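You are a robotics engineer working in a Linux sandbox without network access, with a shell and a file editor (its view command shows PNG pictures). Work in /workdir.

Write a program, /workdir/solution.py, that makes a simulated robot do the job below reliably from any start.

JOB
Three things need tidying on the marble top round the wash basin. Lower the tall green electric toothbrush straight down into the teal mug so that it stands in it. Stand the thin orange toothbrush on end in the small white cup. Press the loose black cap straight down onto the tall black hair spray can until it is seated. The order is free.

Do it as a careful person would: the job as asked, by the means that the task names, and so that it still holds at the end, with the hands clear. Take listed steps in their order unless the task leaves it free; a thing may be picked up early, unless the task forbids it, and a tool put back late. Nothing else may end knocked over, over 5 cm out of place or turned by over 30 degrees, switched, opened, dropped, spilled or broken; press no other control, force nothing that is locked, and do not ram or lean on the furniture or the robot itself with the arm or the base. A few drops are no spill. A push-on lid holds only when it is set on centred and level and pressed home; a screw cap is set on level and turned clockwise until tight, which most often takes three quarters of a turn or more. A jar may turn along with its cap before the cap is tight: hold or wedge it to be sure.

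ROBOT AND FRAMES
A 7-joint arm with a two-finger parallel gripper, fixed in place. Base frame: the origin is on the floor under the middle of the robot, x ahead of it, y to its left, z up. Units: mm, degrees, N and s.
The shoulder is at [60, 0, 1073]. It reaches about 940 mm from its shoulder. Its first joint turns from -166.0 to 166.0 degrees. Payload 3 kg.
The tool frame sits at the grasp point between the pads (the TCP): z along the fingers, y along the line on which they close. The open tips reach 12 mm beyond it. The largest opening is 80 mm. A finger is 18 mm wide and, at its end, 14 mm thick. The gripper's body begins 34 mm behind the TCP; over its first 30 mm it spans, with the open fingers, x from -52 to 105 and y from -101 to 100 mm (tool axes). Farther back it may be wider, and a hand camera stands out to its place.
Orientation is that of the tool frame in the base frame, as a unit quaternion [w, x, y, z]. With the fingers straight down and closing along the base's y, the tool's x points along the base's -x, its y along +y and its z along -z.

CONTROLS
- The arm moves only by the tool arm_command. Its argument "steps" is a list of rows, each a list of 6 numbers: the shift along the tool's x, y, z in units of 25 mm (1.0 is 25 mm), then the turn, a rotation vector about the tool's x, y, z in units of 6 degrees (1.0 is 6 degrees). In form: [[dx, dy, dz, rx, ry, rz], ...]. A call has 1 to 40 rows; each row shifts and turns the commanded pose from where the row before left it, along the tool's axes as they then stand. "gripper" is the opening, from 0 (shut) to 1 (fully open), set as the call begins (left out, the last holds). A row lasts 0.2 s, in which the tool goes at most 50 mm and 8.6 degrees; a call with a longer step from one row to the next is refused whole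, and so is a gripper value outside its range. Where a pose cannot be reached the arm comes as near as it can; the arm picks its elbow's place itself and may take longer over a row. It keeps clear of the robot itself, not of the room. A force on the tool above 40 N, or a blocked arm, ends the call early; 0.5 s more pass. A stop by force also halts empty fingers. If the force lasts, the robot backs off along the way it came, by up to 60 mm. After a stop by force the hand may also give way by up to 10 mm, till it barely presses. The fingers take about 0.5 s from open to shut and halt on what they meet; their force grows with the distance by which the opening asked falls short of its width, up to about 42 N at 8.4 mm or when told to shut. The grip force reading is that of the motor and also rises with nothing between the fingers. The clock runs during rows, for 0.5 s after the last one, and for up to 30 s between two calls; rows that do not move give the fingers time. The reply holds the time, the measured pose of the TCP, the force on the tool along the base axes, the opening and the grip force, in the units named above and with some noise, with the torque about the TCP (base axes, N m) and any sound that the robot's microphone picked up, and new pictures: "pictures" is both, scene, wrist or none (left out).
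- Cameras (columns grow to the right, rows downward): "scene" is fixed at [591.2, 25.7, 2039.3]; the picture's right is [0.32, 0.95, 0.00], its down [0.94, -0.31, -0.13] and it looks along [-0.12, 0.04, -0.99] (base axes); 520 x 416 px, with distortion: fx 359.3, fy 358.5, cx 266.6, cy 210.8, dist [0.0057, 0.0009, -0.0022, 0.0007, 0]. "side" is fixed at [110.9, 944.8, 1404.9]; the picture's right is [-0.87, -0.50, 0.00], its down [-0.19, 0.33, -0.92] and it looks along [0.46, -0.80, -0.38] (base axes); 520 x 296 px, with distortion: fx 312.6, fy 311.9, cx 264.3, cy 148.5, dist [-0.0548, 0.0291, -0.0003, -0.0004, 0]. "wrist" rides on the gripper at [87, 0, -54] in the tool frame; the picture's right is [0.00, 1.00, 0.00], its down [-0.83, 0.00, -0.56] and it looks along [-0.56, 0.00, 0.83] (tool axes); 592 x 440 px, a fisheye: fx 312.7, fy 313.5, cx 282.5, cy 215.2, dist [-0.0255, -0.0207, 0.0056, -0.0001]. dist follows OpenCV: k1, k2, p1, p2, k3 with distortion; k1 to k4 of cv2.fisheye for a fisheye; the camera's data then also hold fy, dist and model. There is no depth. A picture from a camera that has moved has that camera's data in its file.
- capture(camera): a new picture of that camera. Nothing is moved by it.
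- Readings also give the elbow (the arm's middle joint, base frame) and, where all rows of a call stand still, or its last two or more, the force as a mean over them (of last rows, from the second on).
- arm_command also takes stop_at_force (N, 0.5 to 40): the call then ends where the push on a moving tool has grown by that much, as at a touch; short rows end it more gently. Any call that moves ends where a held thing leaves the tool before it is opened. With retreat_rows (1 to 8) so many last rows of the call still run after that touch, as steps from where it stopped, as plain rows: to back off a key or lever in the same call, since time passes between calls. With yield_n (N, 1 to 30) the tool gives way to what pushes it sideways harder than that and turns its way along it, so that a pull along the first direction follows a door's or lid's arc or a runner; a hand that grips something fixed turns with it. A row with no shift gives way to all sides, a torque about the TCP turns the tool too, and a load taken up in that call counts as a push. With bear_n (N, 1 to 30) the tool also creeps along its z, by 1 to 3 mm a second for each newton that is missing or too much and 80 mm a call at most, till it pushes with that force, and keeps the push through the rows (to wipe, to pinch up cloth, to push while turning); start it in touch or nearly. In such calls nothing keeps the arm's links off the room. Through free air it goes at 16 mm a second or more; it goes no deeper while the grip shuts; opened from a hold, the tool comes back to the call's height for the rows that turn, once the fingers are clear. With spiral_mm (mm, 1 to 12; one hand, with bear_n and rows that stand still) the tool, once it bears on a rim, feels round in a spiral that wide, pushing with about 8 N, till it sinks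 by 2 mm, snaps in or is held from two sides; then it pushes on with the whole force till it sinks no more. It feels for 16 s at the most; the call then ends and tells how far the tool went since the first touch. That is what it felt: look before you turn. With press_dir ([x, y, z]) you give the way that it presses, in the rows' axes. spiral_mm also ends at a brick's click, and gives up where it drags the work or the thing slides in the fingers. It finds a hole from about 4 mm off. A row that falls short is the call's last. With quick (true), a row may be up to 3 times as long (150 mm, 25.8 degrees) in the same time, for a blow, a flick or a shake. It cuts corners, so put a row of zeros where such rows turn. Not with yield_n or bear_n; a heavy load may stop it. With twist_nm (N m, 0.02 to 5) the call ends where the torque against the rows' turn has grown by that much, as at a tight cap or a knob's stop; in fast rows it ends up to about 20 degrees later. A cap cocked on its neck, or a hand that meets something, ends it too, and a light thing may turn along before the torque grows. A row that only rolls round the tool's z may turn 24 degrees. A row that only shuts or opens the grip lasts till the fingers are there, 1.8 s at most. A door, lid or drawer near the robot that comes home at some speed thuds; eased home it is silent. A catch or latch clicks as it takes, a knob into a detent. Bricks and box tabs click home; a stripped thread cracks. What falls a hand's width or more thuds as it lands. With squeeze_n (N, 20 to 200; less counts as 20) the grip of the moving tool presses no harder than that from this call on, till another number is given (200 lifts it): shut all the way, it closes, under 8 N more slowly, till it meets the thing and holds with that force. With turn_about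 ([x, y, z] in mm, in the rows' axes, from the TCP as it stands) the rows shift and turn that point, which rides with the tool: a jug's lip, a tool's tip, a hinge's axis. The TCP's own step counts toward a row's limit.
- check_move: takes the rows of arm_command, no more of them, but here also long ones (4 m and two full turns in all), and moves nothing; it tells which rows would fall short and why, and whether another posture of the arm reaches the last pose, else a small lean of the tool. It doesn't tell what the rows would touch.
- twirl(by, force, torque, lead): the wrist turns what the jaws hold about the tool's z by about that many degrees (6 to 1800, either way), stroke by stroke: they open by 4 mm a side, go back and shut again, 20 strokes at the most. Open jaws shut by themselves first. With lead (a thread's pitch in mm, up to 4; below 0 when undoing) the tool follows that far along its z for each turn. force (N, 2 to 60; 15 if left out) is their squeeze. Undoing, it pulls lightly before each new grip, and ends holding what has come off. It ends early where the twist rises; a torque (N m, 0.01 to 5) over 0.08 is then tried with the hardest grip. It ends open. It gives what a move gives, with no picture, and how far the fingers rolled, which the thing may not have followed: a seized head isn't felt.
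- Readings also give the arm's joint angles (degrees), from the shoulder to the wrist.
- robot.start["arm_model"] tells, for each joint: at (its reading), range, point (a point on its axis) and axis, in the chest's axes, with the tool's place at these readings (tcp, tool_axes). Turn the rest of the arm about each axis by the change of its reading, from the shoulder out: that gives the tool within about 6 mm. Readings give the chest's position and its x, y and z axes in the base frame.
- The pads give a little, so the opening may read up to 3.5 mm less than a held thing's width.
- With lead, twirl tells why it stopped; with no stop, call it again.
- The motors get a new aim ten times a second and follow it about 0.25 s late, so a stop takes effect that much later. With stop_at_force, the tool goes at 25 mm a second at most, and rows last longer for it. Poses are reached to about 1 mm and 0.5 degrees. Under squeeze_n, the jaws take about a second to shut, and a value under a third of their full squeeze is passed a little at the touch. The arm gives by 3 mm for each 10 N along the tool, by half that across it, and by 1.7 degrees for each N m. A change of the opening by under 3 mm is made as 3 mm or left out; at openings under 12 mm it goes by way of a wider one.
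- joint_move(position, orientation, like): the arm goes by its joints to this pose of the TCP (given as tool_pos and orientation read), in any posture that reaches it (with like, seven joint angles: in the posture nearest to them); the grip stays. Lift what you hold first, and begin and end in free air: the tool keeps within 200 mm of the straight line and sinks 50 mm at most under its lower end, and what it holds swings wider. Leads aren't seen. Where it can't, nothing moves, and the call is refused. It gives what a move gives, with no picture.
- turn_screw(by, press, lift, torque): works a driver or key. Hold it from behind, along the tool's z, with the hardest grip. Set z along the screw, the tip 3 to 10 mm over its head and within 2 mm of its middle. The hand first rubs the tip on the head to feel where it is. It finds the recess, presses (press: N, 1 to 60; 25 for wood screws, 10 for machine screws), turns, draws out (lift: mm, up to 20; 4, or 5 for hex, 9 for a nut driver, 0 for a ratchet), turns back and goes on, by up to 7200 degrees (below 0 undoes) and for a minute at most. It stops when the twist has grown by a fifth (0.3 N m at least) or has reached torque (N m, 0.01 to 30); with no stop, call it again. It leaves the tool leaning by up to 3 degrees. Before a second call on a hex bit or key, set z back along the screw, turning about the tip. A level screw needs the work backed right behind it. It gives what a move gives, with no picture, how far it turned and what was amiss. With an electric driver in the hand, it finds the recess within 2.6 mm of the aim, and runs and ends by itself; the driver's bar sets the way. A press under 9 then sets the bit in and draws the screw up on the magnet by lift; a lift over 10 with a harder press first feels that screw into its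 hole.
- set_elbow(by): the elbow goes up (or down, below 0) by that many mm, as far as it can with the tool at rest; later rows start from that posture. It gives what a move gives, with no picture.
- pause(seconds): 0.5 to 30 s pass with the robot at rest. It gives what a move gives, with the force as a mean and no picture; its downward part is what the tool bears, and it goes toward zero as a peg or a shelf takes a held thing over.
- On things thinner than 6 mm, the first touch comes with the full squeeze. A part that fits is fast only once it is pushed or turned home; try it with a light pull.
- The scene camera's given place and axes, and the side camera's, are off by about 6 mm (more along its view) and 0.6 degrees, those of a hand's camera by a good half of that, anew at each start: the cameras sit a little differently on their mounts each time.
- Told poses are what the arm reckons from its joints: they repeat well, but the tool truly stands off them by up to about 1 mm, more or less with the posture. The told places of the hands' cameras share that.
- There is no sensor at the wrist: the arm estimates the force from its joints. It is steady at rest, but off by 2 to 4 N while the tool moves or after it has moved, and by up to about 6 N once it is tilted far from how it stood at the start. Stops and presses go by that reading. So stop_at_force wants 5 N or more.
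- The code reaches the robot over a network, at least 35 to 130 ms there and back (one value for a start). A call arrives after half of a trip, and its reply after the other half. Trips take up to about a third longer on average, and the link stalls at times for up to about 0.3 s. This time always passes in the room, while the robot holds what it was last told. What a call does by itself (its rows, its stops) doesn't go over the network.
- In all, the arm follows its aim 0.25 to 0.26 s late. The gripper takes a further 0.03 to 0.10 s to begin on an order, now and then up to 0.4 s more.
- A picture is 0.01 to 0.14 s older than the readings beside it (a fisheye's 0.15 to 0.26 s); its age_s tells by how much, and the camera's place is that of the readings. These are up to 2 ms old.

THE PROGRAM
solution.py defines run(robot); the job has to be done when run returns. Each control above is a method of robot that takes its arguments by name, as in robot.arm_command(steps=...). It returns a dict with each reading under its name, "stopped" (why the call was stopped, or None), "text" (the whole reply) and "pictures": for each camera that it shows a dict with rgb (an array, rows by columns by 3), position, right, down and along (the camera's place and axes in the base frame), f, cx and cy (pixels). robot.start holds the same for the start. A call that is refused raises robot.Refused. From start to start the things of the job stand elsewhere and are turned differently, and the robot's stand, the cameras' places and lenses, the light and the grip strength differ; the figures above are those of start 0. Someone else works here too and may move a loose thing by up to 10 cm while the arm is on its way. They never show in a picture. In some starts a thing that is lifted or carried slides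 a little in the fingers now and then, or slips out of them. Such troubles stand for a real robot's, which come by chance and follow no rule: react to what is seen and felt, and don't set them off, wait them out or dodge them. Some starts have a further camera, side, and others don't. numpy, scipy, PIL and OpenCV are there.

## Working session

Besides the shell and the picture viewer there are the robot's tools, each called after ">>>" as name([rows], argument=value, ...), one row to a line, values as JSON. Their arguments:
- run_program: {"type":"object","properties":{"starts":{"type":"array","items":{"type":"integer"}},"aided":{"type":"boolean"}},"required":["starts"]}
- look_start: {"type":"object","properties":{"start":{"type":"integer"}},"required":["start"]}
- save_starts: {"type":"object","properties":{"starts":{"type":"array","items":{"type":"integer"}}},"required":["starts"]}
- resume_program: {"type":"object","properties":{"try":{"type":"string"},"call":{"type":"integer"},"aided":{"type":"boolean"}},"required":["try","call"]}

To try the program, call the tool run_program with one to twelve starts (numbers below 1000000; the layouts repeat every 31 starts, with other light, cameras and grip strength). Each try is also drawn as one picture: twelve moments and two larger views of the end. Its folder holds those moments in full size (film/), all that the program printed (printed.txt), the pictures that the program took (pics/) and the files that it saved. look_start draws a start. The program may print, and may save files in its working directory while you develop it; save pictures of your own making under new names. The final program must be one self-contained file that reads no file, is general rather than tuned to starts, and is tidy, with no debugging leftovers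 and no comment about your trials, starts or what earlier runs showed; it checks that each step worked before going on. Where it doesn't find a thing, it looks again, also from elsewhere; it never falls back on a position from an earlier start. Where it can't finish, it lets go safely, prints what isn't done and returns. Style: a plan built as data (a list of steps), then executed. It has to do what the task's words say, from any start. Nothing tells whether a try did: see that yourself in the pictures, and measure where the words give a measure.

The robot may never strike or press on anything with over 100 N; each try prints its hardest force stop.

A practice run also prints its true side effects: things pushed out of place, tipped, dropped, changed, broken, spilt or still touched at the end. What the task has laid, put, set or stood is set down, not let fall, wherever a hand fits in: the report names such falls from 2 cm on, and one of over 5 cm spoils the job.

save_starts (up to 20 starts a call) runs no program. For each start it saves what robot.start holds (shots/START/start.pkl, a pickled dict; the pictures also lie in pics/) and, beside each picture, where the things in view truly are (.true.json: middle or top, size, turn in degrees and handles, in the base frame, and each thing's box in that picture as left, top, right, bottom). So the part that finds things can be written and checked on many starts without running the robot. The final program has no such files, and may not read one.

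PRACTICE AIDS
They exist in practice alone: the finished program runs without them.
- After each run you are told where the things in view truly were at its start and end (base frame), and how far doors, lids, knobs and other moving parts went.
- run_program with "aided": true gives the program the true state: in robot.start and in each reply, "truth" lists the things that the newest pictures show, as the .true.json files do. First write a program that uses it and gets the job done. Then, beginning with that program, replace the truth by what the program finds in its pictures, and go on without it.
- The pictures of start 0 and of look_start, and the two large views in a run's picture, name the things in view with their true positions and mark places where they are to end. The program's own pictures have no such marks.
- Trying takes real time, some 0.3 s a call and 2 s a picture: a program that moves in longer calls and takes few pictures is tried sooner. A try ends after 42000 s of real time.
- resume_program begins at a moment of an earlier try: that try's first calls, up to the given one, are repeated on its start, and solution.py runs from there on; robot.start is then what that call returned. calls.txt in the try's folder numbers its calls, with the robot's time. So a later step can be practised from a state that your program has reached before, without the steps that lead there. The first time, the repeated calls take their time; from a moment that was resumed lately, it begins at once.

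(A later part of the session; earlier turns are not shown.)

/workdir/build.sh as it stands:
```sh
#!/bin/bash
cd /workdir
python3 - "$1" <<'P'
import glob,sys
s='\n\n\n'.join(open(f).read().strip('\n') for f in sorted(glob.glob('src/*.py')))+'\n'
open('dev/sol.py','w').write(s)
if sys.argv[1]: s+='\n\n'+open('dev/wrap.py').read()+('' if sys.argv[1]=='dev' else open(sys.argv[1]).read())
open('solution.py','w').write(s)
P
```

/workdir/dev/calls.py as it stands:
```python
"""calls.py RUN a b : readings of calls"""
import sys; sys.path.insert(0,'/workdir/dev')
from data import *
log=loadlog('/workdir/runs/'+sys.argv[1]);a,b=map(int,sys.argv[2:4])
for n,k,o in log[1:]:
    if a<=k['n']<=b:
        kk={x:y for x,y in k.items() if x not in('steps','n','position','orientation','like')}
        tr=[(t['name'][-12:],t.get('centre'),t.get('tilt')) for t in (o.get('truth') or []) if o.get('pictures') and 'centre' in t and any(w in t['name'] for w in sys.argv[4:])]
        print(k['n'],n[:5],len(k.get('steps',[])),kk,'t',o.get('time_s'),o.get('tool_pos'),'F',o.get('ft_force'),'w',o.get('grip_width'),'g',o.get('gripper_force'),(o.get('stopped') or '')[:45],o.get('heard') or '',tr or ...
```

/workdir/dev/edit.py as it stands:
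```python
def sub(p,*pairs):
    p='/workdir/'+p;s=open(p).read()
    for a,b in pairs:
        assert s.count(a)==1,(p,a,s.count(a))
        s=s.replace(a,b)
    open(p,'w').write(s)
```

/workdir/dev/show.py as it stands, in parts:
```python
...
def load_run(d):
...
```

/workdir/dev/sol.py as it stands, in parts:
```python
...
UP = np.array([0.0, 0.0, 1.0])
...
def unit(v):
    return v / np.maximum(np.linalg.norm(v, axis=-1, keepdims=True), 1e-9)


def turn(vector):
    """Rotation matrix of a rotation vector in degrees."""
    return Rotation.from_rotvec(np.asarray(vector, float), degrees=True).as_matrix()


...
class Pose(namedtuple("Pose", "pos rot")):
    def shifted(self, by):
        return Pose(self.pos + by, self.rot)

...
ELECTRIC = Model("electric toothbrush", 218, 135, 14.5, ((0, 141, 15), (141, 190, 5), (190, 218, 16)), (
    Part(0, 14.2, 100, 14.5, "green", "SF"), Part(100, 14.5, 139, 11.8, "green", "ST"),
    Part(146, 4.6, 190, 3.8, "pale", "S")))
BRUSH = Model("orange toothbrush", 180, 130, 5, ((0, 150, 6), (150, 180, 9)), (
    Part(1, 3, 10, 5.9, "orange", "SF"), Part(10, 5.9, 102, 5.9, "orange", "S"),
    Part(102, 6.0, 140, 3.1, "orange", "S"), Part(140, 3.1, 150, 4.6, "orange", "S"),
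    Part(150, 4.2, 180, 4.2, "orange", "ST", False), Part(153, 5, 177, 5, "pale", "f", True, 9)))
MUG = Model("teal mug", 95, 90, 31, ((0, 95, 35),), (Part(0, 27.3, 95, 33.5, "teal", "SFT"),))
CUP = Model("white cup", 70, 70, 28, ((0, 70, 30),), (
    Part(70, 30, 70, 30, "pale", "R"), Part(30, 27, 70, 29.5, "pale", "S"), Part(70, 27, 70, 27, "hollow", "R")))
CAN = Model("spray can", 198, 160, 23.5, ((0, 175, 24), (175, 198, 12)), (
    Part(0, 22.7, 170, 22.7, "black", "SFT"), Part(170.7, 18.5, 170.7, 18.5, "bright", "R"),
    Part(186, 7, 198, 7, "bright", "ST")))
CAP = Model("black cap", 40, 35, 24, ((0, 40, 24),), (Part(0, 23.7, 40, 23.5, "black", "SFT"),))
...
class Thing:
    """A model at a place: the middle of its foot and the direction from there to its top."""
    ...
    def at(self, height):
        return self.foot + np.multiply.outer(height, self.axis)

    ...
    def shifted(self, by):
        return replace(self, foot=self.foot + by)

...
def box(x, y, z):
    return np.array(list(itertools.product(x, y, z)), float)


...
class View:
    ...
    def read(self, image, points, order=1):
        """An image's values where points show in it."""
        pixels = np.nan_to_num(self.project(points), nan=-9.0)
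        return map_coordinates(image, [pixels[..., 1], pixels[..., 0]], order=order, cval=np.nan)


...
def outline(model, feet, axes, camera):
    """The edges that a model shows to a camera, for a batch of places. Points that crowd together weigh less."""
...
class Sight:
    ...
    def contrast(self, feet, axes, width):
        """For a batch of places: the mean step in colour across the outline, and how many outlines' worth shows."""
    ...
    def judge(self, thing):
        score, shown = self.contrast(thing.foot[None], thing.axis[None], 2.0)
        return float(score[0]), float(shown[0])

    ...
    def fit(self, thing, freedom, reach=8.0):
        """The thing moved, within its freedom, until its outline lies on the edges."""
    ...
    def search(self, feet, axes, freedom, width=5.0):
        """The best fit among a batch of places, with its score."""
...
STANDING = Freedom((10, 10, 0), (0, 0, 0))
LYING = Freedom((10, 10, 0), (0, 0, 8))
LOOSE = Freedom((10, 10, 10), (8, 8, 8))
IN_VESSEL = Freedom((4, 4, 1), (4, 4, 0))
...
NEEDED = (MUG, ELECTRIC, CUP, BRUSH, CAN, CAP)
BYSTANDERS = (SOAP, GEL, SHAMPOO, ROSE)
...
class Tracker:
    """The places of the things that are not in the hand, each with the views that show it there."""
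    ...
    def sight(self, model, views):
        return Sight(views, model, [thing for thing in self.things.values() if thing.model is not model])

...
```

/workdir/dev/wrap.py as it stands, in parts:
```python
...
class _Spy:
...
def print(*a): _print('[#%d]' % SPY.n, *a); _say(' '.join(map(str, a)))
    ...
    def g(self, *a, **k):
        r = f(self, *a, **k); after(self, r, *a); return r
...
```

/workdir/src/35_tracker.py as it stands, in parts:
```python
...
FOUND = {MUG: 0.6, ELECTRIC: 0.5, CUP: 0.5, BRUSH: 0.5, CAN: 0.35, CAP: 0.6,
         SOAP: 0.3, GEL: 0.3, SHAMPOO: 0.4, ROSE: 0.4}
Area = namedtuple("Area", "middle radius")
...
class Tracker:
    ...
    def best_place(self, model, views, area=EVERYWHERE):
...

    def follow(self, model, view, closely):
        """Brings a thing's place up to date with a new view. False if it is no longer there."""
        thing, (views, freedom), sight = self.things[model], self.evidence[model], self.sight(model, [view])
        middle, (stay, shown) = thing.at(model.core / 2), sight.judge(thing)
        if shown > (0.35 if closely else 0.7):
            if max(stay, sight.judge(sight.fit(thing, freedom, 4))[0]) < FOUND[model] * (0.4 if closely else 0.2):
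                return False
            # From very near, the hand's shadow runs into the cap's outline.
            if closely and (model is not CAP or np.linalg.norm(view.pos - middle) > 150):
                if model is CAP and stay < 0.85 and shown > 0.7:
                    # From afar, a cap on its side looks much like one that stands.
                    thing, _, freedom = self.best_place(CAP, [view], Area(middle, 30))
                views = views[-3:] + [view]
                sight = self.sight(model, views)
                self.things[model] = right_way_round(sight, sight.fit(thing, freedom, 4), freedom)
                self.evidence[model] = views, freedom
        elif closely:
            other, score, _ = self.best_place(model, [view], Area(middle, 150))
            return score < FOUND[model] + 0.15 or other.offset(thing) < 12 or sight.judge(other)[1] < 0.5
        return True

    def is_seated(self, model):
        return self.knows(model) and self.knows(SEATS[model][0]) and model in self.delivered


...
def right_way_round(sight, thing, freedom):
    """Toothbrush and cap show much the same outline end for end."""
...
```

View /workdir/tmp/a.png

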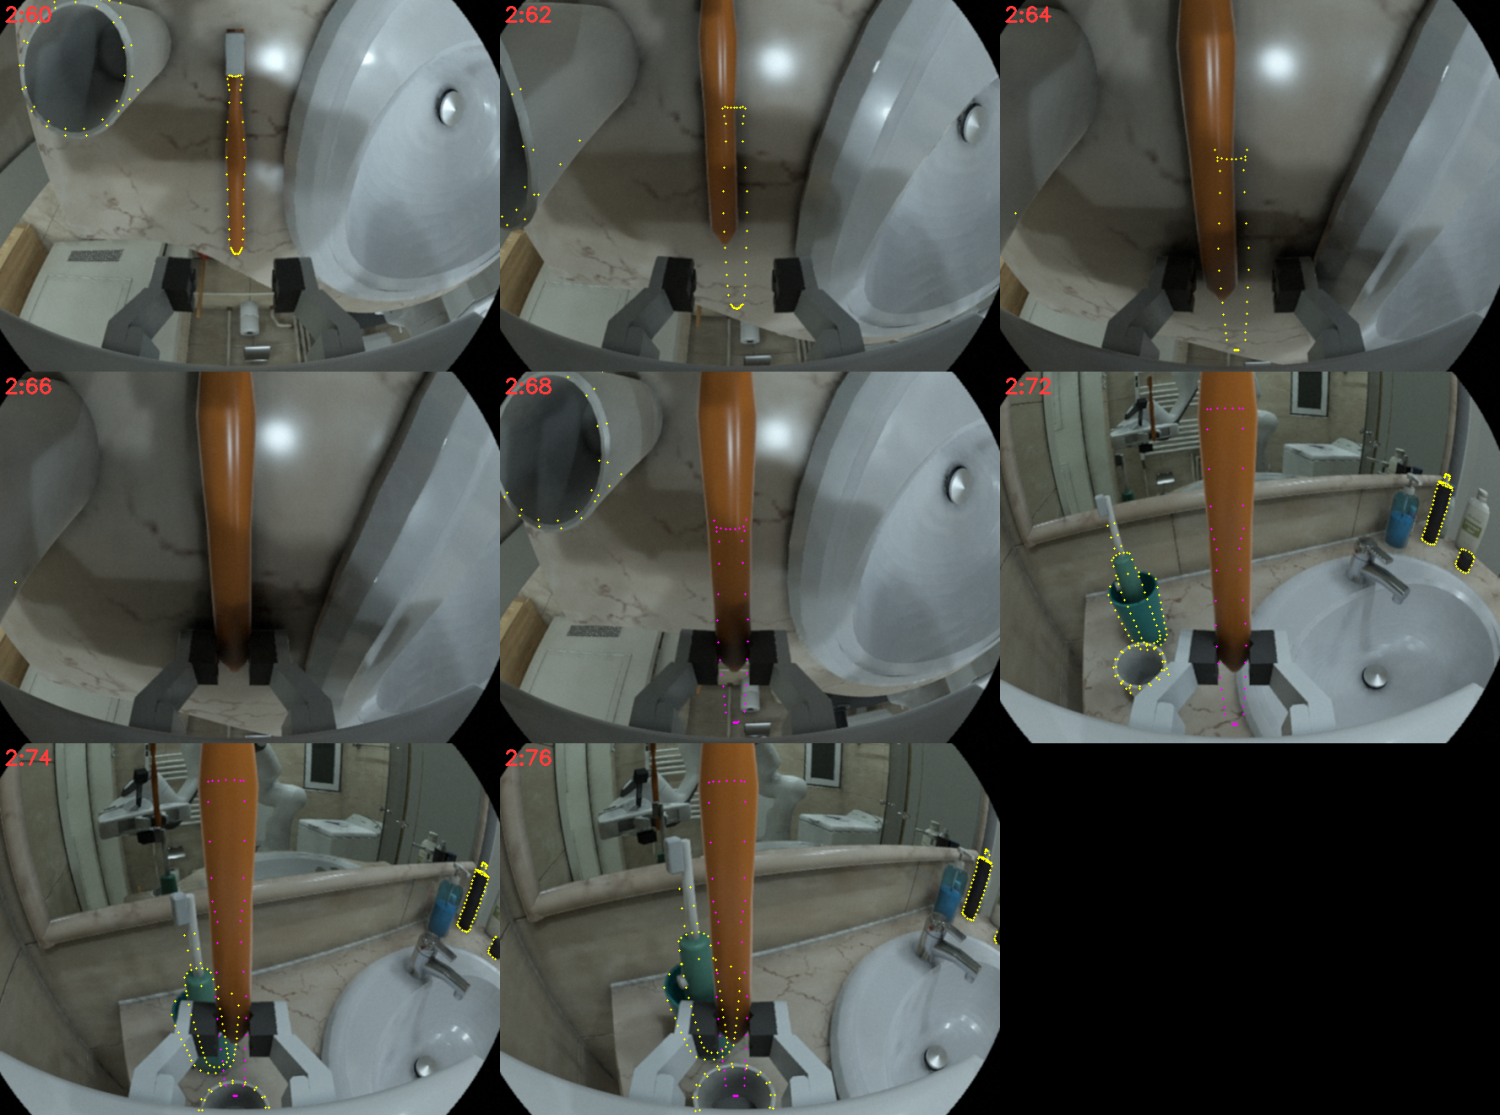

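```bash
cd /workdir && export OMP_NUM_THREADS=1 OPENBLAS_NUM_THREADS=1 && python3 dev/calls.py 024_start2 74 84; cat dev/data.py
```

```text
74 arm_c 2 {'pictures': 'wrist'} t 156.2 [571.1, 529.7, 1093.7] F [-0.1, 1.6, -4.0] w 12.2 g 23.4   
75 arm_c 9 {'stop_at_force': 8} t 158.7 [571.6, 529.6, 1054.1] F [1.9, 0.4, -3.1] w 12.2 g 23.2   
76 arm_c 2 {'pictures': 'wrist'} t 159.7 [571.7, 529.6, 1054.3] F [1.9, 0.4, -3.1] w 12.2 g 22.6   
77 arm_c 9 {'stop_at_force': 8} t 162.1 [572.0, 529.3, 1014.6] F [1.4, 2.3, -1.3] w 12.2 g 23.3   
78 arm_c 7 {'stop_at_force': 6} t 164.1 [564.5, 532.8, 986.5] F [1.0, 2.3, -3.9] w 12.2 g 23.5   
79 arm_c 14 {'stop_at_force': 6} t 167.4 [564.9, 532.4, 968.5] F [1.2, 2.2, -2.1] w 12.2 g 23.1   
80 arm_c 6 {} t 169.2 [577.2, 539.5, 968.9] F [2.0, 1.4, -3.0] w 12.2 g 23.0   
81 arm_c 5 {'gripper': 0.4} t 170.9 [577.1, 539.5, 969.0] F [2.1, 1.4, -2.8] w 32.2 g 0.0   
82 arm_c 10 {} t 173.5 [511.2, 564.1, 974.6] F [2.2, 1.8, -2.8] w 32.2 g 0.1   
83 joint 0 {} t 175.3 [477.5, 446.0, 1123.0] F [1.0, 2.0, -2.4] w 32.2 g 0.0   
84 joint 0 {} t 176.9 [511.2, 563.8, 1171.8] F [0.6, 1.5, -2.3] w 32.2 g 0.1   
import sys; sys.path.insert(0,'/workdir/dev')
from lib import loadlog,log_truth,save,truth
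import sol; from sol import *
np.set_printoptions(precision=2,suppress=True,linewidth=200)
SURVEYS=(1,2,7,8,9,12,14,16,19,20,23,27)
def pose_of(o): return Pose(np.array(o['tool_pos'],float),Rotation.from_quat(o['orientation'],scalar_first=True).as_matrix())
def views_of(log,eye):
    out=[]
    for n,k,o in log[1:]:
        if 'wrist' in (o.get('pictures') or {}) and 'tool_pos' in o:
            v=View(eye,o['pictures']['wrist'],pose_of(o),o['grip_width']);v.rgb=o['pictures']['wrist']['rgb'];v.n=k.get('n');v.reply=o;out.append(v)
    return out
def true_vanity(T,dx=-160):
    yaw=round((T['rinsing cup']['yaw']%360)-180);tap=np.array(T['basin tap lever']['centre'])
    return Vanity(*(tap+turn([0,0,yaw])@[dx,10,0])[:2],yaw)
def grid(ims,n):
    ims=list(ims)
    while len(ims)%n: ims.append(np.zeros_like(ims[0]))
    return np.vstack([np.hstack(ims[i:i+n]) for i in range(0,len(ims),n)])
NAMES={'electric toothbrush':ELECTRIC,'toothbrush':BRUSH,'tooth mug':MUG,'rinsing cup':CUP,'hair spray can':CAN,'hair spray can cap':CAP,'shower gel bottle':GEL}
def true_things(T):
    out={}
    for n,m in NAMES.items():
        if n not in T: continue
        t=T[n];c=np.array(t.get('top',t.get('centre')),float)
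        if m is BRUSH: a=heading(float(t['yaw']));out[m]=Thing(m,np.array([*c[:2],885])-90*a,a)
        else: out[m]=Thing(m,np.array([*c[:2],880]),UP)
    for n,m in (('shampoo flip cap',SHAMPOO),('soap dispenser pump',SOAP)):
        if n in T: out[m]=Thing(m,np.array([*T[n]['centre'][:2],880.]),UP)
    return out
def draw(v,things,k=1,im=None,col=(255,255,0)):
    if im is None: im=cv2.resize(v.rgb,None,fx=k,fy=k,interpolation=cv2.INTER_CUBIC)
    for t in things:
        for e in outline(t.model,t.foot[None],t.axis[None],v.pos):
            for p in v.project(e.points[0]):
                if np.isfinite(p[0]): cv2.circle(im,tuple(((p+.5)*k-.5).round().astype(int).tolist()),k,col,-1)
    return im
import lib
def layout(s):
    T=truth(s);import glob,pickle
    for f in sorted(glob.glob('/workdir/runs/*_start*/log.pkl')):
        if int(f.split('start')[1].split('/')[0])%31==s and 'basin tap lever' not in T and int(f.split('runs/')[1][:3])>=7:
            for n,k,o in pickle.load(open(f,'rb'))[:12]: T.update({t['name']:t for t in o.get('truth',[])})
    th=true_things(T)
    cupT=T['rinsing cup'];yaw=round((cupT['yaw']%360)-180);R=turn([0,0,yaw])
    if 'basin tap lever' not in T: return None
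    van=true_vanity(T);c=th[CUP].foot
    for m,d in ((MUG,(100,-5)),(CAP,(0,-730)),(GEL,(44,-830)),(SHAMPOO,(148,-802)),(SOAP,(179,-597)),(ROSE,(185,-668))):
        if m not in th or m is SOAP: th[m]=Thing(m,c+R@[*d,0],UP)
    return van,th
def true_now(o):
    """things of a reply whose true pose is plain: upright, or the toothbrush lying flat"""
    out={}
    for t in o.get('truth') or []:
        m=NAMES.get(t['name'])
        if m is None or 'centre' not in t or m is GEL: continue
        c=np.array(t['centre'],float)
        if m is BRUSH:
            if t.get('tilt',0)==0 and c[2]<892: a=heading(float(t['yaw']));out[m]=Thing(m,np.array([*c[:2],885])-90*a,a)
        elif t.get('tilt',0)<=1:
            z=t['foot_top_z'][0] if 'foot_top_z' in t else 880
            out[m]=Thing(m,np.array([*c[:2],z]),UP)
    return out
```

```bash
cd /workdir && export OMP_NUM_THREADS=1 OPENBLAS_NUM_THREADS=1 && ./build.sh dev && cat > tmp/f1.py <<'E'
# was the floor felt in lower_in?
import glob,pickle,numpy as np
for d in sorted(glob.glob('/workdir/runs/0[12]*_start*')):
    if int(d.split('/')[-1][:3])<13: continue
    try: log=pickle.load(open(d+'/log.pkl','rb'))
    except Exception: continue
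    out=[]
    for i,(n,k,o) in enumerate(log[:-1]):
        if n=='arm_command' and k.get('stop_at_force')==6 and log[i+1][1].get('gripper',0)>0.1 and o['tool_pos'][2]>935 :
            out.append('%d:w%.0f z%.0f %s'%(k['n'],o['grip_width'],o['tool_pos'][2],'felt' if o.get('stopped') else 'NOT'))
    print(d.split('/')[-1],out)
E
python3 tmp/f1.py
```

```text
013_start10 ['44:w26 z1009 felt', '136:w12 z979 felt']
013_start11 ['42:w8 z1048 felt', '113:w12 z994 felt']
013_start4 ['43:w26 z1009 felt', '88:w12 z991 felt']
013_start5 ['43:w25 z1010 felt', '109:w12 z991 felt']
013_start6 ['42:w25 z1013 felt', '85:w12 z983 felt']
013_start7 ['42:w26 z1009 felt', '115:w12 z979 felt']
013_start8 ['43:w26 z1009 felt', '113:w12 z992 felt']
013_start9 ['42:w26 z1009 felt', '116:w12 z993 felt']
014_start11 ['40:w26 z1007 felt', '106:w12 z992 felt']
014_start12 ['40:w26 z1007 felt', '104:w12 z978 felt']
014_start13 ['39:w26 z1006 felt', '106:w12 z994 felt']
014_start14 ['39:w26 z1006 felt', '101:w12 z1002 felt']
014_start15 ['39:w26 z1007 felt', '121:w12 z996 felt']
014_start16 ['40:w25 z1010 felt', '126:w12 z992 felt']
014_start17 ['39:w26 z1008 felt', '81:w12 z994 felt']
014_start8 ['43:w26 z1007 felt']
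015_start11 []
016_start11 []
017_start15 ['39:w26 z1012 felt', '125:w12 z982 felt']
017_start18 ['45:w26 z1006 felt', '83:w12 z993 felt']
017_start19 ['33:w8 z1031 felt', '68:w26 z1006 felt', '131:w12 z983 felt']
017_start20 ['40:w26 z1006 felt', '106:w12 z994 felt']
017_start21 ['40:w26 z1006 felt', '101:w12 z995 felt']
017_start22 ['41:w26 z1005 felt', '155:w12 z1012 felt']
017_start23 ['35:w7 z1066 felt']
017_start8 ['42:w26 z1006 felt', '109:w12 z995 felt']
018_start23 []
019_start23 []
020_start0 []
020_start24 []
020_start25 []
020_start26 []
020_start28 []
020_start29 []
021_start19 ['39:w26 z1006 felt', '126:w12 z998 felt', '213:w26 z959 felt']
021_start24 ['41:w26 z1005 felt', '84:w12 z994 felt']
021_start25 ['155:w12 z995 felt', '261:w29 z956 felt', '298:w26 z1009 felt']
021_start26 ['38:w26 z1006 felt', '104:w12 z995 felt']
021_start27 ['44:w26 z1005 felt', '113:w12 z994 felt']
021_start28 ['43:w26 z1006 felt', '107:w12 z984 felt']
021_start29 ['43:w26 z1006 felt', '112:w12 z995 felt']
021_start30 ['41:w26 z1006 felt', '111:w12 z994 felt']
022_start0 ['40:w26 z1007 felt', '131:w9 z977 felt']
022_start17 ['39:w26 z1009 felt', '157:w12 z995 felt']
022_start18 ['45:w26 z1007 felt', '116:w12 z995 felt']
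022_start2 ['42:w26 z1006 felt', '150:w9 z992 felt']
022_start23 ['41:w26 z1005 felt']
022_start24 ['41:w26 z1006 felt', '150:w9 z995 felt']
022_start4 ['39:w26 z1006 felt', '183:w12 z978 felt']
022_start6 ['35:w7 z1060 felt', '37:w14 z1036 NOT', '68:w8 z1046 felt', '105:w26 z1006 felt', '269:w9 z979 felt']
023_start0 ['40:w26 z1006 felt', '115:w15 z994 felt', '153:w13 z995 felt']
023_start18 ['45:w26 z1006 felt', '120:w15 z995 felt']
023_start2 ['42:w26 z1007 felt']
023_start24 ['41:w26 z1006 felt', '142:w12 z996 felt']
023_start27 ['44:w26 z1010 felt']
024_start2 ['42:w26 z1006 felt', '117:w15 z993 felt']
024_start27 ['44:w26 z1008 felt', '154:w13 z993 felt']
024_start35 ['39:w26 z1006 felt', '159:w12 z996 felt']
024_start41 ['40:w26 z1006 felt', '142:w15 z994 felt']
```

```bash
cd /workdir && grep -h "follow True" runs/01[7-9]*/trace.txt runs/02*/trace.txt | python3 -c "
import sys,re,numpy as np,collections
D=collections.defaultdict(list)
for l in sys.stdin:
    m=re.search(r'follow True (\w+) c=\[(.*?)\] tilt=(\d+).*?ERR=\[(.*?)\].*\[(.*?)\]\s*$',l)
    if not m: continue
    c=np.array(m[2].split(),float);e=np.array(m[4].split(),float);s=np.array(m[5].split(),float)
    if s[1]>0.35: D[m[1],'lying' if int(m[3])>45 and int(m[3])<135 else 'lean' if 8<int(m[3])<46 else 'up'].append((s[0],np.linalg.norm(e[:2])))
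for k,v in D.items():
    v=np.array(v);g=v[v[:,1]<8,0];print(k,len(v),np.sort(g)[:12],np.percentile(g,50),'bad',v[v[:,1]>=8].round(2).tolist())
"
```

```text
('toothbrush', 'up') 111 [0.53 0.55 0.59 0.61 0.62 0.62 0.62 0.63 0.63 0.63 0.64 0.64] 0.74 bad []
('mug', 'up') 32 [0.5  0.58 0.79 0.82 0.83 0.83 0.83 0.83 0.83 0.84 0.84 0.86] 0.875 bad []
('toothbrush', 'lying') 225 [0.27 0.29 0.3  0.33 0.38 0.38 0.41 0.42 0.42 0.44 0.45 0.45] 0.8 bad [[0.49, 31.3], [0.46, 31.11], [0.5, 31.11], [0.23, 8.1], [0.6, 27.67], [0.24, 27.32], [0.53, 27.8], [0.57, 24.75], [0.79, 24.86], [0.82, 25.79], [0.79, 25.85], [0.89, 8.16], [0.03, 77.65], [0.03, 77.56]]
('cup', 'up') 41 [0.62 0.64 0.66 0.67 0.69 0.7  0.71 0.73 0.76 0.78 0.79 0.79] 0.82 bad []
('cap', 'up') 74 [0.42 0.44 0.51 0.58 0.62 0.67 0.67 0.69 0.7  0.71 0.72 0.73] 0.92 bad []
('can', 'up') 94 [0.17 0.18 0.18 0.19 0.19 0.2  0.2  0.2  0.21 0.21 0.21 0.21] 0.28 bad []
('cap', 'lying') 4 [0.6  0.84 0.88 0.99] 0.86 bad []
('toothbrush', 'lean') 14 [0.13 0.3  0.46 0.57 0.6  0.61 0.63 0.64 0.69 0.71 0.75 0.77] 0.635 bad []
```

```bash
cd /workdir && export OMP_NUM_THREADS=1 OPENBLAS_NUM_THREADS=1 && grep -H "follow True toothbrush" runs/01[7-9]*/trace.txt runs/02*/trace.txt | python3 -c "
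import sys,re,numpy as np
for l in sys.stdin:
    m=re.search(r'ERR=\[(.*?)\]',l)
    if m and np.linalg.norm(np.array(m[1].split(),float)[:2])>8: print(l.strip()[5:170])
"; cat tmp/b1.py | head -40
```

```text
017_start22/trace.txt:#136 follow True toothbrush c=[482.3 582.5 885. ] tilt=90 b=-2 ERR=[31.3  0.5  4. ] truetilt=180 [0.49 1.  ]
017_start22/trace.txt:#138 follow True toothbrush c=[482.1 582.6 885. ] tilt=90 b=-2 ERR=[31.1  0.6  4. ] truetilt=180 [0.46 0.94]
017_start22/trace.txt:#140 follow True toothbrush c=[482.1 582.7 885. ] tilt=90 b=-2 ERR=[31.1  0.7  4. ] truetilt=180 [0.5  0.68]
021_start25/trace.txt:#90 follow True toothbrush c=[628.2 383.9 885. ] tilt=90 b=179 ERR=[-1.8  7.9 -4. ] truetilt=0 [0.23 1.  ]
022_start24/trace.txt:#93 follow True toothbrush c=[459.3 403.6 900.4] tilt=97 b=-140 ERR=[-18.7 -20.4   1.4] truetilt=90 [0.6 1. ]
022_start24/trace.txt:#95 follow True toothbrush c=[459.5 403.9 901. ] tilt=97 b=-140 ERR=[-18.5 -20.1   2. ] truetilt=90 [0.24 0.67]
022_start24/trace.txt:#100 follow True toothbrush c=[459.  403.7 900.2] tilt=97 b=-140 ERR=[-19.  -20.3   1.2] truetilt=90 [0.53 1.  ]
022_start24/trace.txt:#102 follow True toothbrush c=[460.7 406.3 892.4] tilt=100 b=-140 ERR=[-17.3 -17.7  -6.6] truetilt=90 [0.57 0.95]
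022_start24/trace.txt:#107 follow True toothbrush c=[461.5 405.4 892.4] tilt=100 b=-139 ERR=[-16.5 -18.6  -6.6] truetilt=90 [0.79 0.75]
022_start24/trace.txt:#109 follow True toothbrush c=[460.9 404.7 892.9] tilt=100 b=-139 ERR=[-17.1 -19.3  -6.1] truetilt=90 [0.82 0.6 ]
022_start24/trace.txt:#111 follow True toothbrush c=[460.8 404.7 892.8] tilt=100 b=-139 ERR=[-17.2 -19.3  -6.2] truetilt=90 [0.79 0.52]
022_start6/trace.txt:#230 follow True toothbrush c=[601.8 520.  885. ] tilt=90 b=6 ERR=[-4.2  7.  -1. ] truetilt=90 [0.89 1.  ]
024_start2/trace.txt:#62 follow True toothbrush c=[495.6 463.8 885. ] tilt=90 b=0 ERR=[-77.4  -6.2  -4. ] truetilt=0 [0.03 0.98]
024_start2/trace.txt:#64 follow True toothbrush c=[495.7 463.7 885. ] tilt=90 b=0 ERR=[-77.3  -6.3  -4. ] truetilt=0 [0.03 0.69]
"""collect toothbrush search cases -> tmp/brushcases.pkl"""
import sys,glob,re; sys.path.insert(0,'/workdir/dev')
from show import *
cases=[]
for d in sorted(glob.glob('/workdir/runs/02[123]_*')+glob.glob('/workdir/runs/017_*')):
    d=d.split('/')[-1];L=open(f'/workdir/runs/{d}/trace.txt').read().splitlines();seen=set()
    log=pickle.load(open(f'/workdir/runs/{d}/log.pkl','rb'));R={k.get('n'):o for _,k,o in log if o.get('pictures')}
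    for l in L:
        m=re.match(r'#(\d+) (seated orange| search all score \S+ toothbrush)',l)
        if not m or int(m.group(1)) in seen: continue
        n=int(m.group(1));T=[t for k in R if k and n-8<k<=n for t in R[k].get('truth') or [] if t['name']=='toothbrush']
        c=re.search(r'c=\[([^\]]*)\]',l);c=np.array(c.group(1).split(),float)
        if not T or T[-1]['centre'][2]<100 or np.linalg.norm(c-T[-1]['centre'])>60: continue
        seen.add(n);cases.append((d,n,'cup' if 'seated' in l else 'free',T[-1]))
pickle.dump(cases,open('/workdir/tmp/brushcases.pkl','wb'));print(len(cases),sum(c[2]=='cup' for c in cases))
```

```bash
cd /workdir && export OMP_NUM_THREADS=1 OPENBLAS_NUM_THREADS=1 && cat > tmp/g1.py <<'E'
"""close views of the lying toothbrush -> tmp/closebrush.pkl"""
import sys,glob,re; sys.path.insert(0,'/workdir/dev')
from show import *
cases=[]
for d in sorted(glob.glob('/workdir/runs/02[1234]_*')+glob.glob('/workdir/runs/01[47]_*')):
    d=d.split('/')[-1];L=open(f'/workdir/runs/{d}/trace.txt').read().splitlines();ns=[]
    for l in L:
        m=re.match(r'#(\d+) follow (\w+) toothbrush c=\[(.*?)\] tilt=(\d+).*?ERR=\[(.*?)\] truetilt=(\S+)',l)
        if m and 60<int(m[4])<120 and float(m[3].split()[2])<893: ns.append((int(m[1]),m[2],np.array(m[5].split(),float),m[6]))
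    if not ns: continue
    log,V,van=load_run(d)
    for n,ok,err,tt in ns:
        v=V[n]
        if BRUSH not in v.things: continue
        v.reply=None;v.cues={}
        cases.append((d,n,ok,err,tt,v,van))
pickle.dump(cases,open('/workdir/tmp/closebrush.pkl','wb'));print(len(cases))
E
python3 tmp/g1.py; ls -la tmp/closebrush.pkl
cat > tmp/g2.py <<'E'
import sys,time; sys.path.insert(0,'/workdir/dev')
from show import *
C=pickle.load(open('/workdir/tmp/closebrush.pkl','rb'))
B={m.name:m for m in NEEDED+BYSTANDERS}
for d,n,ok,err,tt,v,van in C:
    th={B[m.name]:Thing(B[m.name],t.foot,t.axis) for m,t in v.things.items()};t=th[BRUSH]
    tr=Tracker(van);tr.things=th;s=tr.sight(BRUSH,[v]);stay,shown=s.judge(t)
    side=np.cross(UP,t.axis);g=box(np.arange(-100,101,10),np.arange(-12,13,2),[0]);feet=t.foot+g@[t.axis,side,UP]
    sc,sh=s.contrast(feet,np.tile(t.axis,(len(g),1)),2.0);P=sc.reshape(21,-1).max(1)
    print(d,n,ok,'e%.0f'%np.linalg.norm(err[:2]),tt,'h%.0f'%(v.tool.pos[2]-880),'stay %.2f/%.2f'%(stay,shown),' '.join('%2.0f'%(x*99) for x in P[::2]),'best',(P.argmax()-10)*10,'%.2f'%(P.max()-P[9:12].max()))
E
python3 tmp/g2.py > tmp/g2.txt; wc -l tmp/g2.txt; awk '$NF>0.0 || $4!~/^e[0-5]$/' tmp/g2.txt | cut -c1-150; echo; awk 'NR%9<3' tmp/g2.txt | head -45
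```

```text
271
-rw-r--r-- 1 agent agent 1129875718 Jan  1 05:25 tmp/closebrush.pkl
271 tmp/g2.txt
014_start11 90 True e1 0 h15 stay 0.66/0.63 34 49 50 65 70 66 32 25 27 28 32 best -20 0.05
014_start14 61 False e65 0 h55 stay 0.00/1.00  1  0  1  1  2  1  2 -0  7  7  4 best 80 0.04
014_start14 84 True e1 0 h49 stay 0.72/0.63 28 39 49 60 73 72 33 35 21 25 21 best -20 0.02
014_start15 60 False e89 0 h52 stay -0.01/1.00  1  0  0  0  1  1  1 11  0  1  1 best 30 0.11
014_start15 105 True e0 0 h14 stay 0.41/0.59 22 40 47 49 64 41 23 27 25 14  2 best -20 0.08
014_start16 61 False e86 0 h54 stay -0.01/1.00  3  1  2  2  1  1  1  2  1  1  7 best 100 0.04
014_start16 108 True e1 0 h49 stay 0.74/0.65 34 43 47 54 75 73 41 23 27 26 20 best -20 0.01
014_start17 63 True e2 0 h48 stay 0.65/0.64 33 45 51 59 74 65 44 27 23 24 20 best -20 0.10
014_start8 94 True e1 0 h14 stay 0.67/0.60 25 43 47 60 69 66 32 23 33 18 26 best -20 0.03
017_start18 66 True e0 0 h48 stay 0.70/0.66 35 45 51 60 75 69 36 27 29 31 24 best -20 0.06
017_start20 90 True e3 0 h16 stay 0.39/0.49 -0  5 23 44 33 38 12 19 17 17  5 best -30 0.10
017_start21 86 True e3 0 h15 stay 0.66/0.60 29 44 44 52 67 66 34 23 27 18  5 best -20 0.01
017_start22 64 False e48 0 h54 stay -0.01/1.00  0  0 -0 -0 -0 -0  3  1  7  0  1 best 60 0.05
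017_start22 136 True e31 180 h103 stay 0.56/1.00 33 33 43 51 48 55 55 50 50 45 32 best -30 0.13
017_start22 138 True e31 180 h49 stay 0.53/0.93 53 51 65 61 50 52 47 52 47 48 40 best -30 0.20
017_start22 140 True e31 180 h15 stay 0.58/0.64 44 46 54 52 45 58 49 63 41 24 39 best 40 0.06
017_start23 162 False e72 0 h48 stay -0.04/0.63 44 41 41 36 21 16  8  6  0  6 23 best -70 0.37
017_start8 93 True e1 0 h14 stay 0.65/0.59 23 43 45 57 67 64 33 22 31 13 25 best -20 0.03
021_start19 110 True e4 0 h14 stay 0.47/0.60 26 40 45 46 65 46 34 25 27 14  4 best -20 0.02
021_start24 68 True e2 0 h14 stay 0.60/0.59 17 41 46 57 63 59 16 21 23 11 17 best -20 0.05
021_start25 90 True e8 0 h112 stay 0.22/1.00 16 24 26 24 22 32 30 29 29 19 14 best 0 0.00
021_start25 92 False e8 0 h57 stay 0.16/1.00 19 27 30 23 23 35 32 28 30 19 15 best 0 0.00
021_start25 140 True e2 0 h15 stay 0.67/0.60 27 44 48 58 69 67 34 22 31 21 21 best -20 0.03
021_start26 86 True e4 0 h48 stay 0.74/0.66 34 47 49 58 74 74 32 30 28 29 22 best -20 0.01
021_start26 88 True e4 0 h14 stay 0.36/0.48  3  8 23 37 24 35 13 18 10 17  3 best -30 0.04
021_start30 93 True e2 0 h48 stay 0.67/0.65 34 45 52 60 74 66 44 24 26 27 20 best -20 0.08
022_start0 88 True e5 90 h60 stay 0.18/0.09  8  8 40 12 17 18 26 26 18 17  5 best -60 0.20
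022_start0 90 True e5 90 h38 stay 0.00/0.00  2  2  2  2  2  3 10  5  4 -1 21 best 100 0.18
022_start0 116 True e5 90 h14 stay 0.49/0.69 42 36 45 42 45 48 40 38 41 50 42 best 70 0.03
022_start17 63 False e76 0 h48 stay -0.00/0.65  2  3  1 -0 -0  1  1  0  1  1  2 best -70 0.04
022_start17 108 True e2 0 h48 stay 0.68/0.65 32 44 52 59 74 67 37 27 23 24 21 best -20 0.07
022_start17 139 True e2 0 h49 stay 0.67/0.65 33 45 51 60 74 66 36 29 25 25 19 best -20 0.08
022_start18 65 True e0 0 h48 stay 0.69/0.66 32 46 51 61 75 68 35 27 29 32 25 best -20 0.07
022_start2 93 True e5 90 h103 stay 0.48/1.00 37 47 63 63 56 50 40 33 38 37 26 best -60 0.09
022_start2 134 True e4 90 h14 stay 0.53/0.61 33 44 52 55 58 52 43 31 38 28 27 best -20 0.02
022_start23 65 True e2 0 h48 stay 0.72/0.62 29 39 38 44 72 71 43 37 25 21 19 best -20 0.01
022_start24 67 True e1 0 h15 stay 0.61/0.59 18 40 45 59 65 61 19 24 23 16 20 best -20 0.05
022_start24 102 True e25 90 h61 stay 0.30/0.90 36 40 44 47 32 35 31 29 36 39 38 best -50 0.03
022_start24 107 True e25 90 h123 stay 0.65/0.85 52 51 56 44 44 65 64 56 50 50 48 best -10 0.00
022_start24 109 True e26 90 h68 stay 0.86/0.67 49 59 63 64 66 85 62 56 42 46 47 best 0 0.00
022_start24 111 True e26 90 h46 stay 0.84/0.54  0 32 55 60 61 84 47 44 44 47 48 best 0 0.00
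022_start4 61 False e54 0 h48 stay 0.01/0.64 -6 -1  1 -0  2  1  1  6  1  4 -4 best 70 0.06
022_start4 112 True e2 0 h14 stay 0.64/0.59 13 30 38 51 65 63 33 30 37 30 24 best -20 0.02
022_start6 126 False e90 0 h49 stay 0.15/0.98 -0  0  6 13 14 22 24 38 45 55 66 best 90 0.70
022_start6 226 True e6 90 h115 stay 0.72/1.00 21 29 38 45 52 91 55 45 38 33 28 best 0 0.00
022_start6 228 True e7 90 h60 stay 0.83/1.00 18 25 31 40 53 91 51 47 42 40 38 best 0 0.00
022_start6 230 True e8 90 h38 stay 0.86/1.00 19 30 33 37 51 95 53 44 43 48 35 best 0 0.00
023_start18 65 True e0 0 h48 stay 0.70/0.66 33 45 51 61 75 69 35 27 29 31 24 best -20 0.06
023_start24 65 False e100 0 h49 stay 0.00/0.89 -0  1  4  0  0  0  0  0  0  0  1 best 90 0.04
023_start24 84 True e3 0 h100 stay 0.74/0.90 51 60 56 60 76 73 27 36 25 31 20 best -20 0.03
023_start24 86 True e2 0 h49 stay 0.60/0.63 39 54 56 63 72 59 25 33 15 23 14 best -20 0.10
023_start27 64 False e97 0 h60 stay 0.00/0.61  1  1  1  1 11 15 23 29 40 49 43 best 80 0.31
024_start2 62 True e78 0 h48 stay 0.03/0.98  3 -0 17 13 16 27 26 39 52 87 63 best 80 0.61
024_start2 64 True e78 0 h13 stay 0.03/0.69  4 -0 24 18 23 32 26 37 48 77 70 best 80 0.46
024_start41 88 True e4 0 h14 stay 0.63/0.60 24 39 45 52 65 63 32 20 27 17 18 best -20 0.02

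014_start11 60 True e2 0 h114 stay 0.83/1.00 16 30 31 33 48 94 43 37 38 33 25 best 0 0.00
014_start11 62 True e2 0 h54 stay 0.92/1.00 21 30 32 40 53 91 51 45 47 45 37 best 0 0.00
014_start12 64 True e2 0 h30 stay 0.93/0.93 23 27 30 36 48 93 51 44 50 42 41 best 0 0.00
014_start12 83 True e1 0 h103 stay 0.96/1.00 21 33 28 35 54 95 44 40 47 32 24 best 0 0.00
014_start12 85 True e1 0 h49 stay 0.90/0.92 38 50 52 46 61 89 41 40 46 36 32 best 0 0.00
014_start13 90 True e1 0 h14 stay 0.79/0.66 41 53 52 67 69 78 46 29 32 32 30 best 0 0.00
014_start14 59 True e1 0 h114 stay 0.79/1.00 15 27 33 35 51 93 40 40 38 32 21 best 0 0.00
014_start14 61 False e65 0 h55 stay 0.00/1.00  1  0  1  1  2  1  2 -0  7  7  4 best 80 0.04
014_start15 81 True e4 0 h54 stay 0.79/1.00 40 46 51 45 51 84 57 44 43 34 24 best 0 0.00
014_start15 83 True e4 0 h31 stay 0.82/0.96 41 48 60 58 49 85 59 50 38 34 16 best 0 0.00
014_start15 101 True e1 0 h104 stay 0.78/1.00 23 33 35 36 52 77 43 31 39 36 22 best 0 0.00
014_start16 83 True e2 0 h32 stay 0.85/0.98 44 50 56 63 52 87 62 50 38 30 27 best 0 0.00
014_start16 106 True e1 0 h100 stay 0.91/0.96 22 32 32 38 57 90 40 29 34 31 20 best 0 0.00
014_start16 108 True e1 0 h49 stay 0.74/0.65 34 43 47 54 75 73 41 23 27 26 20 best -20 0.01
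014_start8 67 True e1 0 h31 stay 0.54/1.00 26 33 39 35 28 55 32 26 28 20 10 best 0 0.00
014_start8 90 True e1 0 h103 stay 0.95/1.00 20 29 30 36 52 94 41 33 37 33 27 best 0 0.00
014_start8 92 True e1 0 h49 stay 0.85/0.90 34 49 55 61 62 84 40 29 35 39 27 best 0 0.00
017_start15 86 True e3 0 h29 stay 0.86/0.93 20 27 35 39 49 88 47 44 39 35 42 best 0 0.00
017_start15 105 True e1 0 h104 stay 0.86/1.00 18 27 33 33 48 85 42 33 42 30 26 best 0 0.00
017_start15 107 True e1 0 h50 stay 0.79/0.91 35 47 51 49 61 78 52 35 41 32 28 best 0 0.00
017_start19 93 True e0 0 h32 stay 0.88/0.93 30 46 47 39 52 87 56 42 36 30 27 best 0 0.00
017_start19 111 True e2 0 h103 stay 0.84/1.00 17 24 28 35 45 85 45 39 45 38 29 best 0 0.00
017_start19 113 True e4 0 h49 stay 0.99/0.98 30 35 37 41 51 98 42 46 47 36 34 best 0 0.00
017_start20 90 True e3 0 h16 stay 0.39/0.49 -0  5 23 44 33 38 12 19 17 17  5 best -30 0.10
017_start21 59 True e1 0 h114 stay 0.95/1.00 16 30 35 39 52 94 47 38 39 33 23 best 0 0.00
017_start21 61 True e1 0 h54 stay 0.87/1.00 32 27 37 41 52 86 55 39 39 29 22 best 0 0.00
017_start22 81 True e2 0 h115 stay 0.97/1.00 47 58 55 62 64 96 50 50 54 48 38 best 0 0.00
017_start22 83 True e2 0 h55 stay 0.92/0.98 53 57 56 67 71 91 54 56 53 49 43 best 0 0.00
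017_start22 85 True e2 0 h32 stay 0.87/0.85 47 54 52 66 70 86 71 56 54 50 47 best 0 0.00
017_start23 160 True e2 0 h101 stay 0.72/0.95 25 31 33 38 57 85 35 30 27 27 22 best 0 0.00
017_start23 162 False e72 0 h48 stay -0.04/0.63 44 41 41 36 21 16  8  6  0  6 23 best -70 0.37
017_start8 62 True e0 0 h114 stay 0.80/1.00 20 30 33 40 50 79 39 34 29 22 13 best 0 0.00
021_start19 61 True e0 0 h60 stay 0.88/1.00 33 47 51 55 63 87 55 42 36 30 20 best 0 0.00
021_start19 63 True e0 0 h38 stay 0.90/0.97 45 48 59 65 68 89 59 47 37 32 28 best 0 0.00
021_start19 81 True e3 0 h112 stay 0.90/1.00 35 43 48 53 54 94 45 50 48 53 32 best 0 0.00
021_start24 66 True e2 0 h49 stay 0.85/0.89 36 50 56 58 62 84 35 30 36 39 23 best 0 0.00
021_start24 68 True e2 0 h14 stay 0.60/0.59 17 41 46 57 63 59 16 21 23 11 17 best -20 0.05
021_start25 90 True e8 0 h112 stay 0.22/1.00 16 24 26 24 22 32 30 29 29 19 14 best 0 0.00
021_start25 140 True e2 0 h15 stay 0.67/0.60 27 44 48 58 69 67 34 22 31 21 21 best -20 0.03
021_start26 55 True e3 0 h115 stay 0.81/1.00 26 29 28 38 51 83 48 42 37 26 23 best 0 0.00
021_start26 57 True e1 0 h60 stay 0.84/1.00 38 46 45 43 52 83 54 46 40 27 22 best 0 0.00
021_start27 66 True e3 0 h38 stay 1.00/0.48 14 23 28 36 37 99 48 35 24  7 10 best 0 0.00
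021_start27 93 True e2 0 h103 stay 0.95/1.00 14 23 27 35 50 94 38 28 34 29 24 best 0 0.00
021_start27 95 True e2 0 h48 stay 0.90/0.91 29 44 47 53 62 89 41 28 38 35 27 best 0 0.00
021_start28 91 True e3 0 h13 stay 0.82/0.68 44 54 54 59 68 81 39 33 43 36 50 best 0 0.00
```

```bash
cd /workdir && export OMP_NUM_THREADS=1 OPENBLAS_NUM_THREADS=1 && rm tmp/closebrush.pkl && python3 - <<'E'
import sys; sys.path.insert(0,'dev')
from edit import sub
s=open('src/35_tracker.py').read()
a=s.index('    def follow(self'); b=s.index('    def is_seated')
new='''    def is_elsewhere(self, thing, view, score):
        """Whether a view shows a thing clearly better at some other place nearby than with this score at its own."""
        other, rival, _ = self.best_place(thing.model, [view], Area(thing.at(thing.model.core / 2), 150))
        if rival < max(score + 0.22, FOUND[thing.model] + 0.15):
            return False
        apart = np.linalg.norm(other.at(thing.model.height / 2) - thing.at(thing.model.height / 2))
        return apart > 20 and self.sight(thing.model, [view]).judge(other)[1] > 0.5

    def follow(self, model, view, closely):
        """Brings a thing's place up to date with a new view. False if it is no longer there."""
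        thing, (views, freedom), sight = self.things[model], self.evidence[model], self.sight(model, [view])
        middle, (stay, shown) = thing.at(model.core / 2), sight.judge(thing)
        if shown < (0.35 if closely else 0.7):
            return not closely or not self.is_elsewhere(thing, view, 0.0)
        score = max(stay, sight.judge(sight.fit(thing, freedom, 4))[0])
        if not closely:
            return score > 0.2 * FOUND[model]
        if score < 0.4 * FOUND[model] or score < 0.7 and self.is_elsewhere(thing, view, score):
            return False
        # From very near, the hand's shadow runs into the cap's outline.
        if model is not CAP or np.linalg.norm(view.pos - middle) > 150:
            if model is CAP and stay < 0.85 and shown > 0.7:
                # From afar, a cap on its side looks much like one that stands.
                thing, _, freedom = self.best_place(CAP, [view], Area(middle, 30))
            views = views[-3:] + [view]
            sight = self.sight(model, views)
            self.things[model] = right_way_round(sight, sight.fit(thing, freedom, 4), freedom)
            self.evidence[model] = views, freedom
        return True

'''
open('src/35_tracker.py','w').write(s[:a]+new+s[b:])
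E
./build.sh dev; cat > tmp/g3.py <<'E'
"""false alarms of is_elsewhere on all close views; detection of moves along the toothbrush"""
import sys,glob,re,time; sys.path.insert(0,'/workdir/dev')
from show import *
part=int(sys.argv[1]);r=np.random.default_rng(part)
LAST={'mug':MUG,'cup':CUP,'can':CAN,'cap':CAP}
for d in sorted(glob.glob('/workdir/runs/02[1234]_*')+glob.glob('/workdir/runs/017_*'))[part::2]:
    d=d.split('/')[-1];L=open(f'/workdir/runs/{d}/trace.txt').read().splitlines();ns=[]
    for l in L:
        m=re.match(r'#(\d+) follow True (\w+) c=\[(.*?)\] tilt=(\d+).*?ERR=\[(.*?)\] truetilt=(\S+)',l)
        if m: ns.append((int(m[1]),m[2],np.array(m[3].split(),float),np.linalg.norm(np.array(m[5].split(),float)[:2])))
    log,V,van=load_run(d)
    for n,name,c,e in ns:
        v=V[n];ts=[t for t in v.things.values() if t.model.name.endswith(name) and t.model in NEEDED]
        if not ts: continue
        t=min(ts,key=lambda t:np.linalg.norm(t.at(t.model.height/2)-c));m=t.model
        free=IN_VESSEL if m in(BRUSH,ELECTRIC) and not t.is_lying and t.foot[2]>882 else LOOSE if 3<t.tilt<87 or 93<t.tilt<177 else LYING if t.is_lying else STANDING
        def go(t):
            tr=Tracker(van);tr.things=dict(v.things);tr.things[m]=t;tr.evidence[m]=([],free);return tr.follow(m,v,True),tr.things[m]
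        t0=time.process_time();ok,_=go(t);out=f'{d} {n} {m.name} e{e:.0f} ok={ok} {time.process_time()-t0:.1f}s'
        if e<6 and r.random()<0.5:
            if t.is_lying: way=t.axis*r.choice([-1,1])
            else: way=unit((t.foot-v.pos)*[1,1,0])*r.choice([-1,1])
            dist=r.uniform(40,100);ok2,t2=go(t.shifted(dist*(turn(UP*r.uniform(-8,8))@way)))
            out+=f' MOVED {dist:.0f} dir{np.sign(way@(t.axis if t.is_lying else t.foot-v.pos)):+.0f} h{np.linalg.norm(v.tool.pos-t.at(m.height/2)):.0f} caught={not ok2}'
        print(out,flush=True)
E
(python3 tmp/g3.py 0 > tmp/g3a.txt 2>&1 &  python3 tmp/g3.py 1 > tmp/g3b.txt 2>&1; wait); cat tmp/g3a.txt tmp/g3b.txt > tmp/g3.txt; wc -l tmp/g3.txt; grep "ok=False" tmp/g3.txt; grep -c caught=True tmp/g3.txt; for k in "orange" "electric" "mug" "cup" "can" "cap"; do echo $k $(grep $k tmp/g3.txt | grep -c caught=True) $(grep $k tmp/g3.txt | grep -c caught=False); done; grep caught=False tmp/g3.txt | grep -E "orange|electric|cap"; tail -2 tmp/g3a.txt
```

```text
722 tmp/g3.txt
017_start22 136 orange toothbrush e31 ok=False 0.4s
017_start22 138 orange toothbrush e31 ok=False 0.4s
022_start2 93 orange toothbrush e5 ok=False 0.4s MOVED 49 dir+1 h103 caught=True
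022_start24 133 orange toothbrush e6 ok=False 0.4s MOVED 78 dir-1 h52 caught=True
023_start24 86 orange toothbrush e2 ok=False 0.4s
024_start2 62 orange toothbrush e78 ok=False 0.5s
024_start2 64 orange toothbrush e78 ok=False 0.5s
238
orange 95 19
electric 60 9
mug 9 34
cup 19 34
can 23 17
cap 32 3
017_start15 155 black cap e1 ok=True 0.3s MOVED 93 dir-1 h5 caught=False
021_start19 175 black cap e6 ok=True 0.3s MOVED 97 dir-1 h40 caught=False
021_start25 27 electric toothbrush e2 ok=True 0.2s MOVED 83 dir-1 h13 caught=False
021_start25 113 orange toothbrush e3 ok=True 0.5s MOVED 44 dir+1 h32 caught=False
021_start25 140 orange toothbrush e2 ok=True 0.5s MOVED 54 dir-1 h20 caught=False
021_start25 250 electric toothbrush e2 ok=True 0.0s MOVED 40 dir-1 h44 caught=False
021_start27 66 orange toothbrush e3 ok=True 0.1s MOVED 77 dir+1 h35 caught=False
021_start27 136 black cap e0 ok=True 0.2s MOVED 98 dir-1 h39 caught=False
021_start29 96 orange toothbrush e2 ok=True 0.5s MOVED 58 dir-1 h21 caught=False
022_start0 25 electric toothbrush e1 ok=True 0.3s MOVED 41 dir+1 h39 caught=False
022_start0 90 orange toothbrush e5 ok=True 0.4s MOVED 66 dir-1 h34 caught=False
022_start23 28 electric toothbrush e2 ok=True 0.4s MOVED 75 dir-1 h12 caught=False
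022_start23 67 orange toothbrush e2 ok=True 0.4s MOVED 59 dir-1 h32 caught=False
022_start4 22 electric toothbrush e1 ok=True 0.0s MOVED 40 dir+1 h93 caught=False
022_start4 81 orange toothbrush e1 ok=True 0.1s MOVED 63 dir+1 h110 caught=False
022_start4 83 orange toothbrush e1 ok=True 0.1s MOVED 49 dir+1 h55 caught=False
023_start0 138 orange toothbrush e1 ok=True 0.5s MOVED 85 dir-1 h44 caught=False
023_start27 116 orange toothbrush e2 ok=True 0.5s MOVED 58 dir+1 h20 caught=False
024_start41 23 electric toothbrush e1 ok=True 0.0s MOVED 51 dir+1 h93 caught=False
017_start18 66 orange toothbrush e0 ok=True 0.5s MOVED 58 dir-1 h53 caught=False
017_start18 68 orange toothbrush e0 ok=True 0.5s MOVED 64 dir+1 h21 caught=False
017_start8 64 orange toothbrush e1 ok=True 0.5s MOVED 64 dir-1 h52 caught=False
021_start24 68 orange toothbrush e2 ok=True 0.5s MOVED 74 dir-1 h20 caught=False
022_start17 110 orange toothbrush e3 ok=True 0.5s MOVED 69 dir+1 h20 caught=False
022_start17 141 orange toothbrush e2 ok=True 0.5s MOVED 99 dir-1 h20 caught=False
022_start24 28 electric toothbrush e2 ok=True 0.3s MOVED 50 dir-1 h13 caught=False
023_start18 32 electric toothbrush e1 ok=True 0.2s MOVED 89 dir-1 h13 caught=False
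023_start18 67 orange toothbrush e0 ok=True 0.5s MOVED 73 dir+1 h21 caught=False
023_start18 106 orange toothbrush e4 ok=True 0.5s MOVED 95 dir-1 h18 caught=False
023_start24 28 electric toothbrush e2 ok=True 0.3s MOVED 89 dir-1 h13 caught=False
024_start35 142 orange toothbrush e2 ok=True 0.5s MOVED 83 dir+1 h21 caught=False
024_start41 137 white cup e2 ok=True 0.1s
024_start41 139 white cup e2 ok=True 0.1s
```

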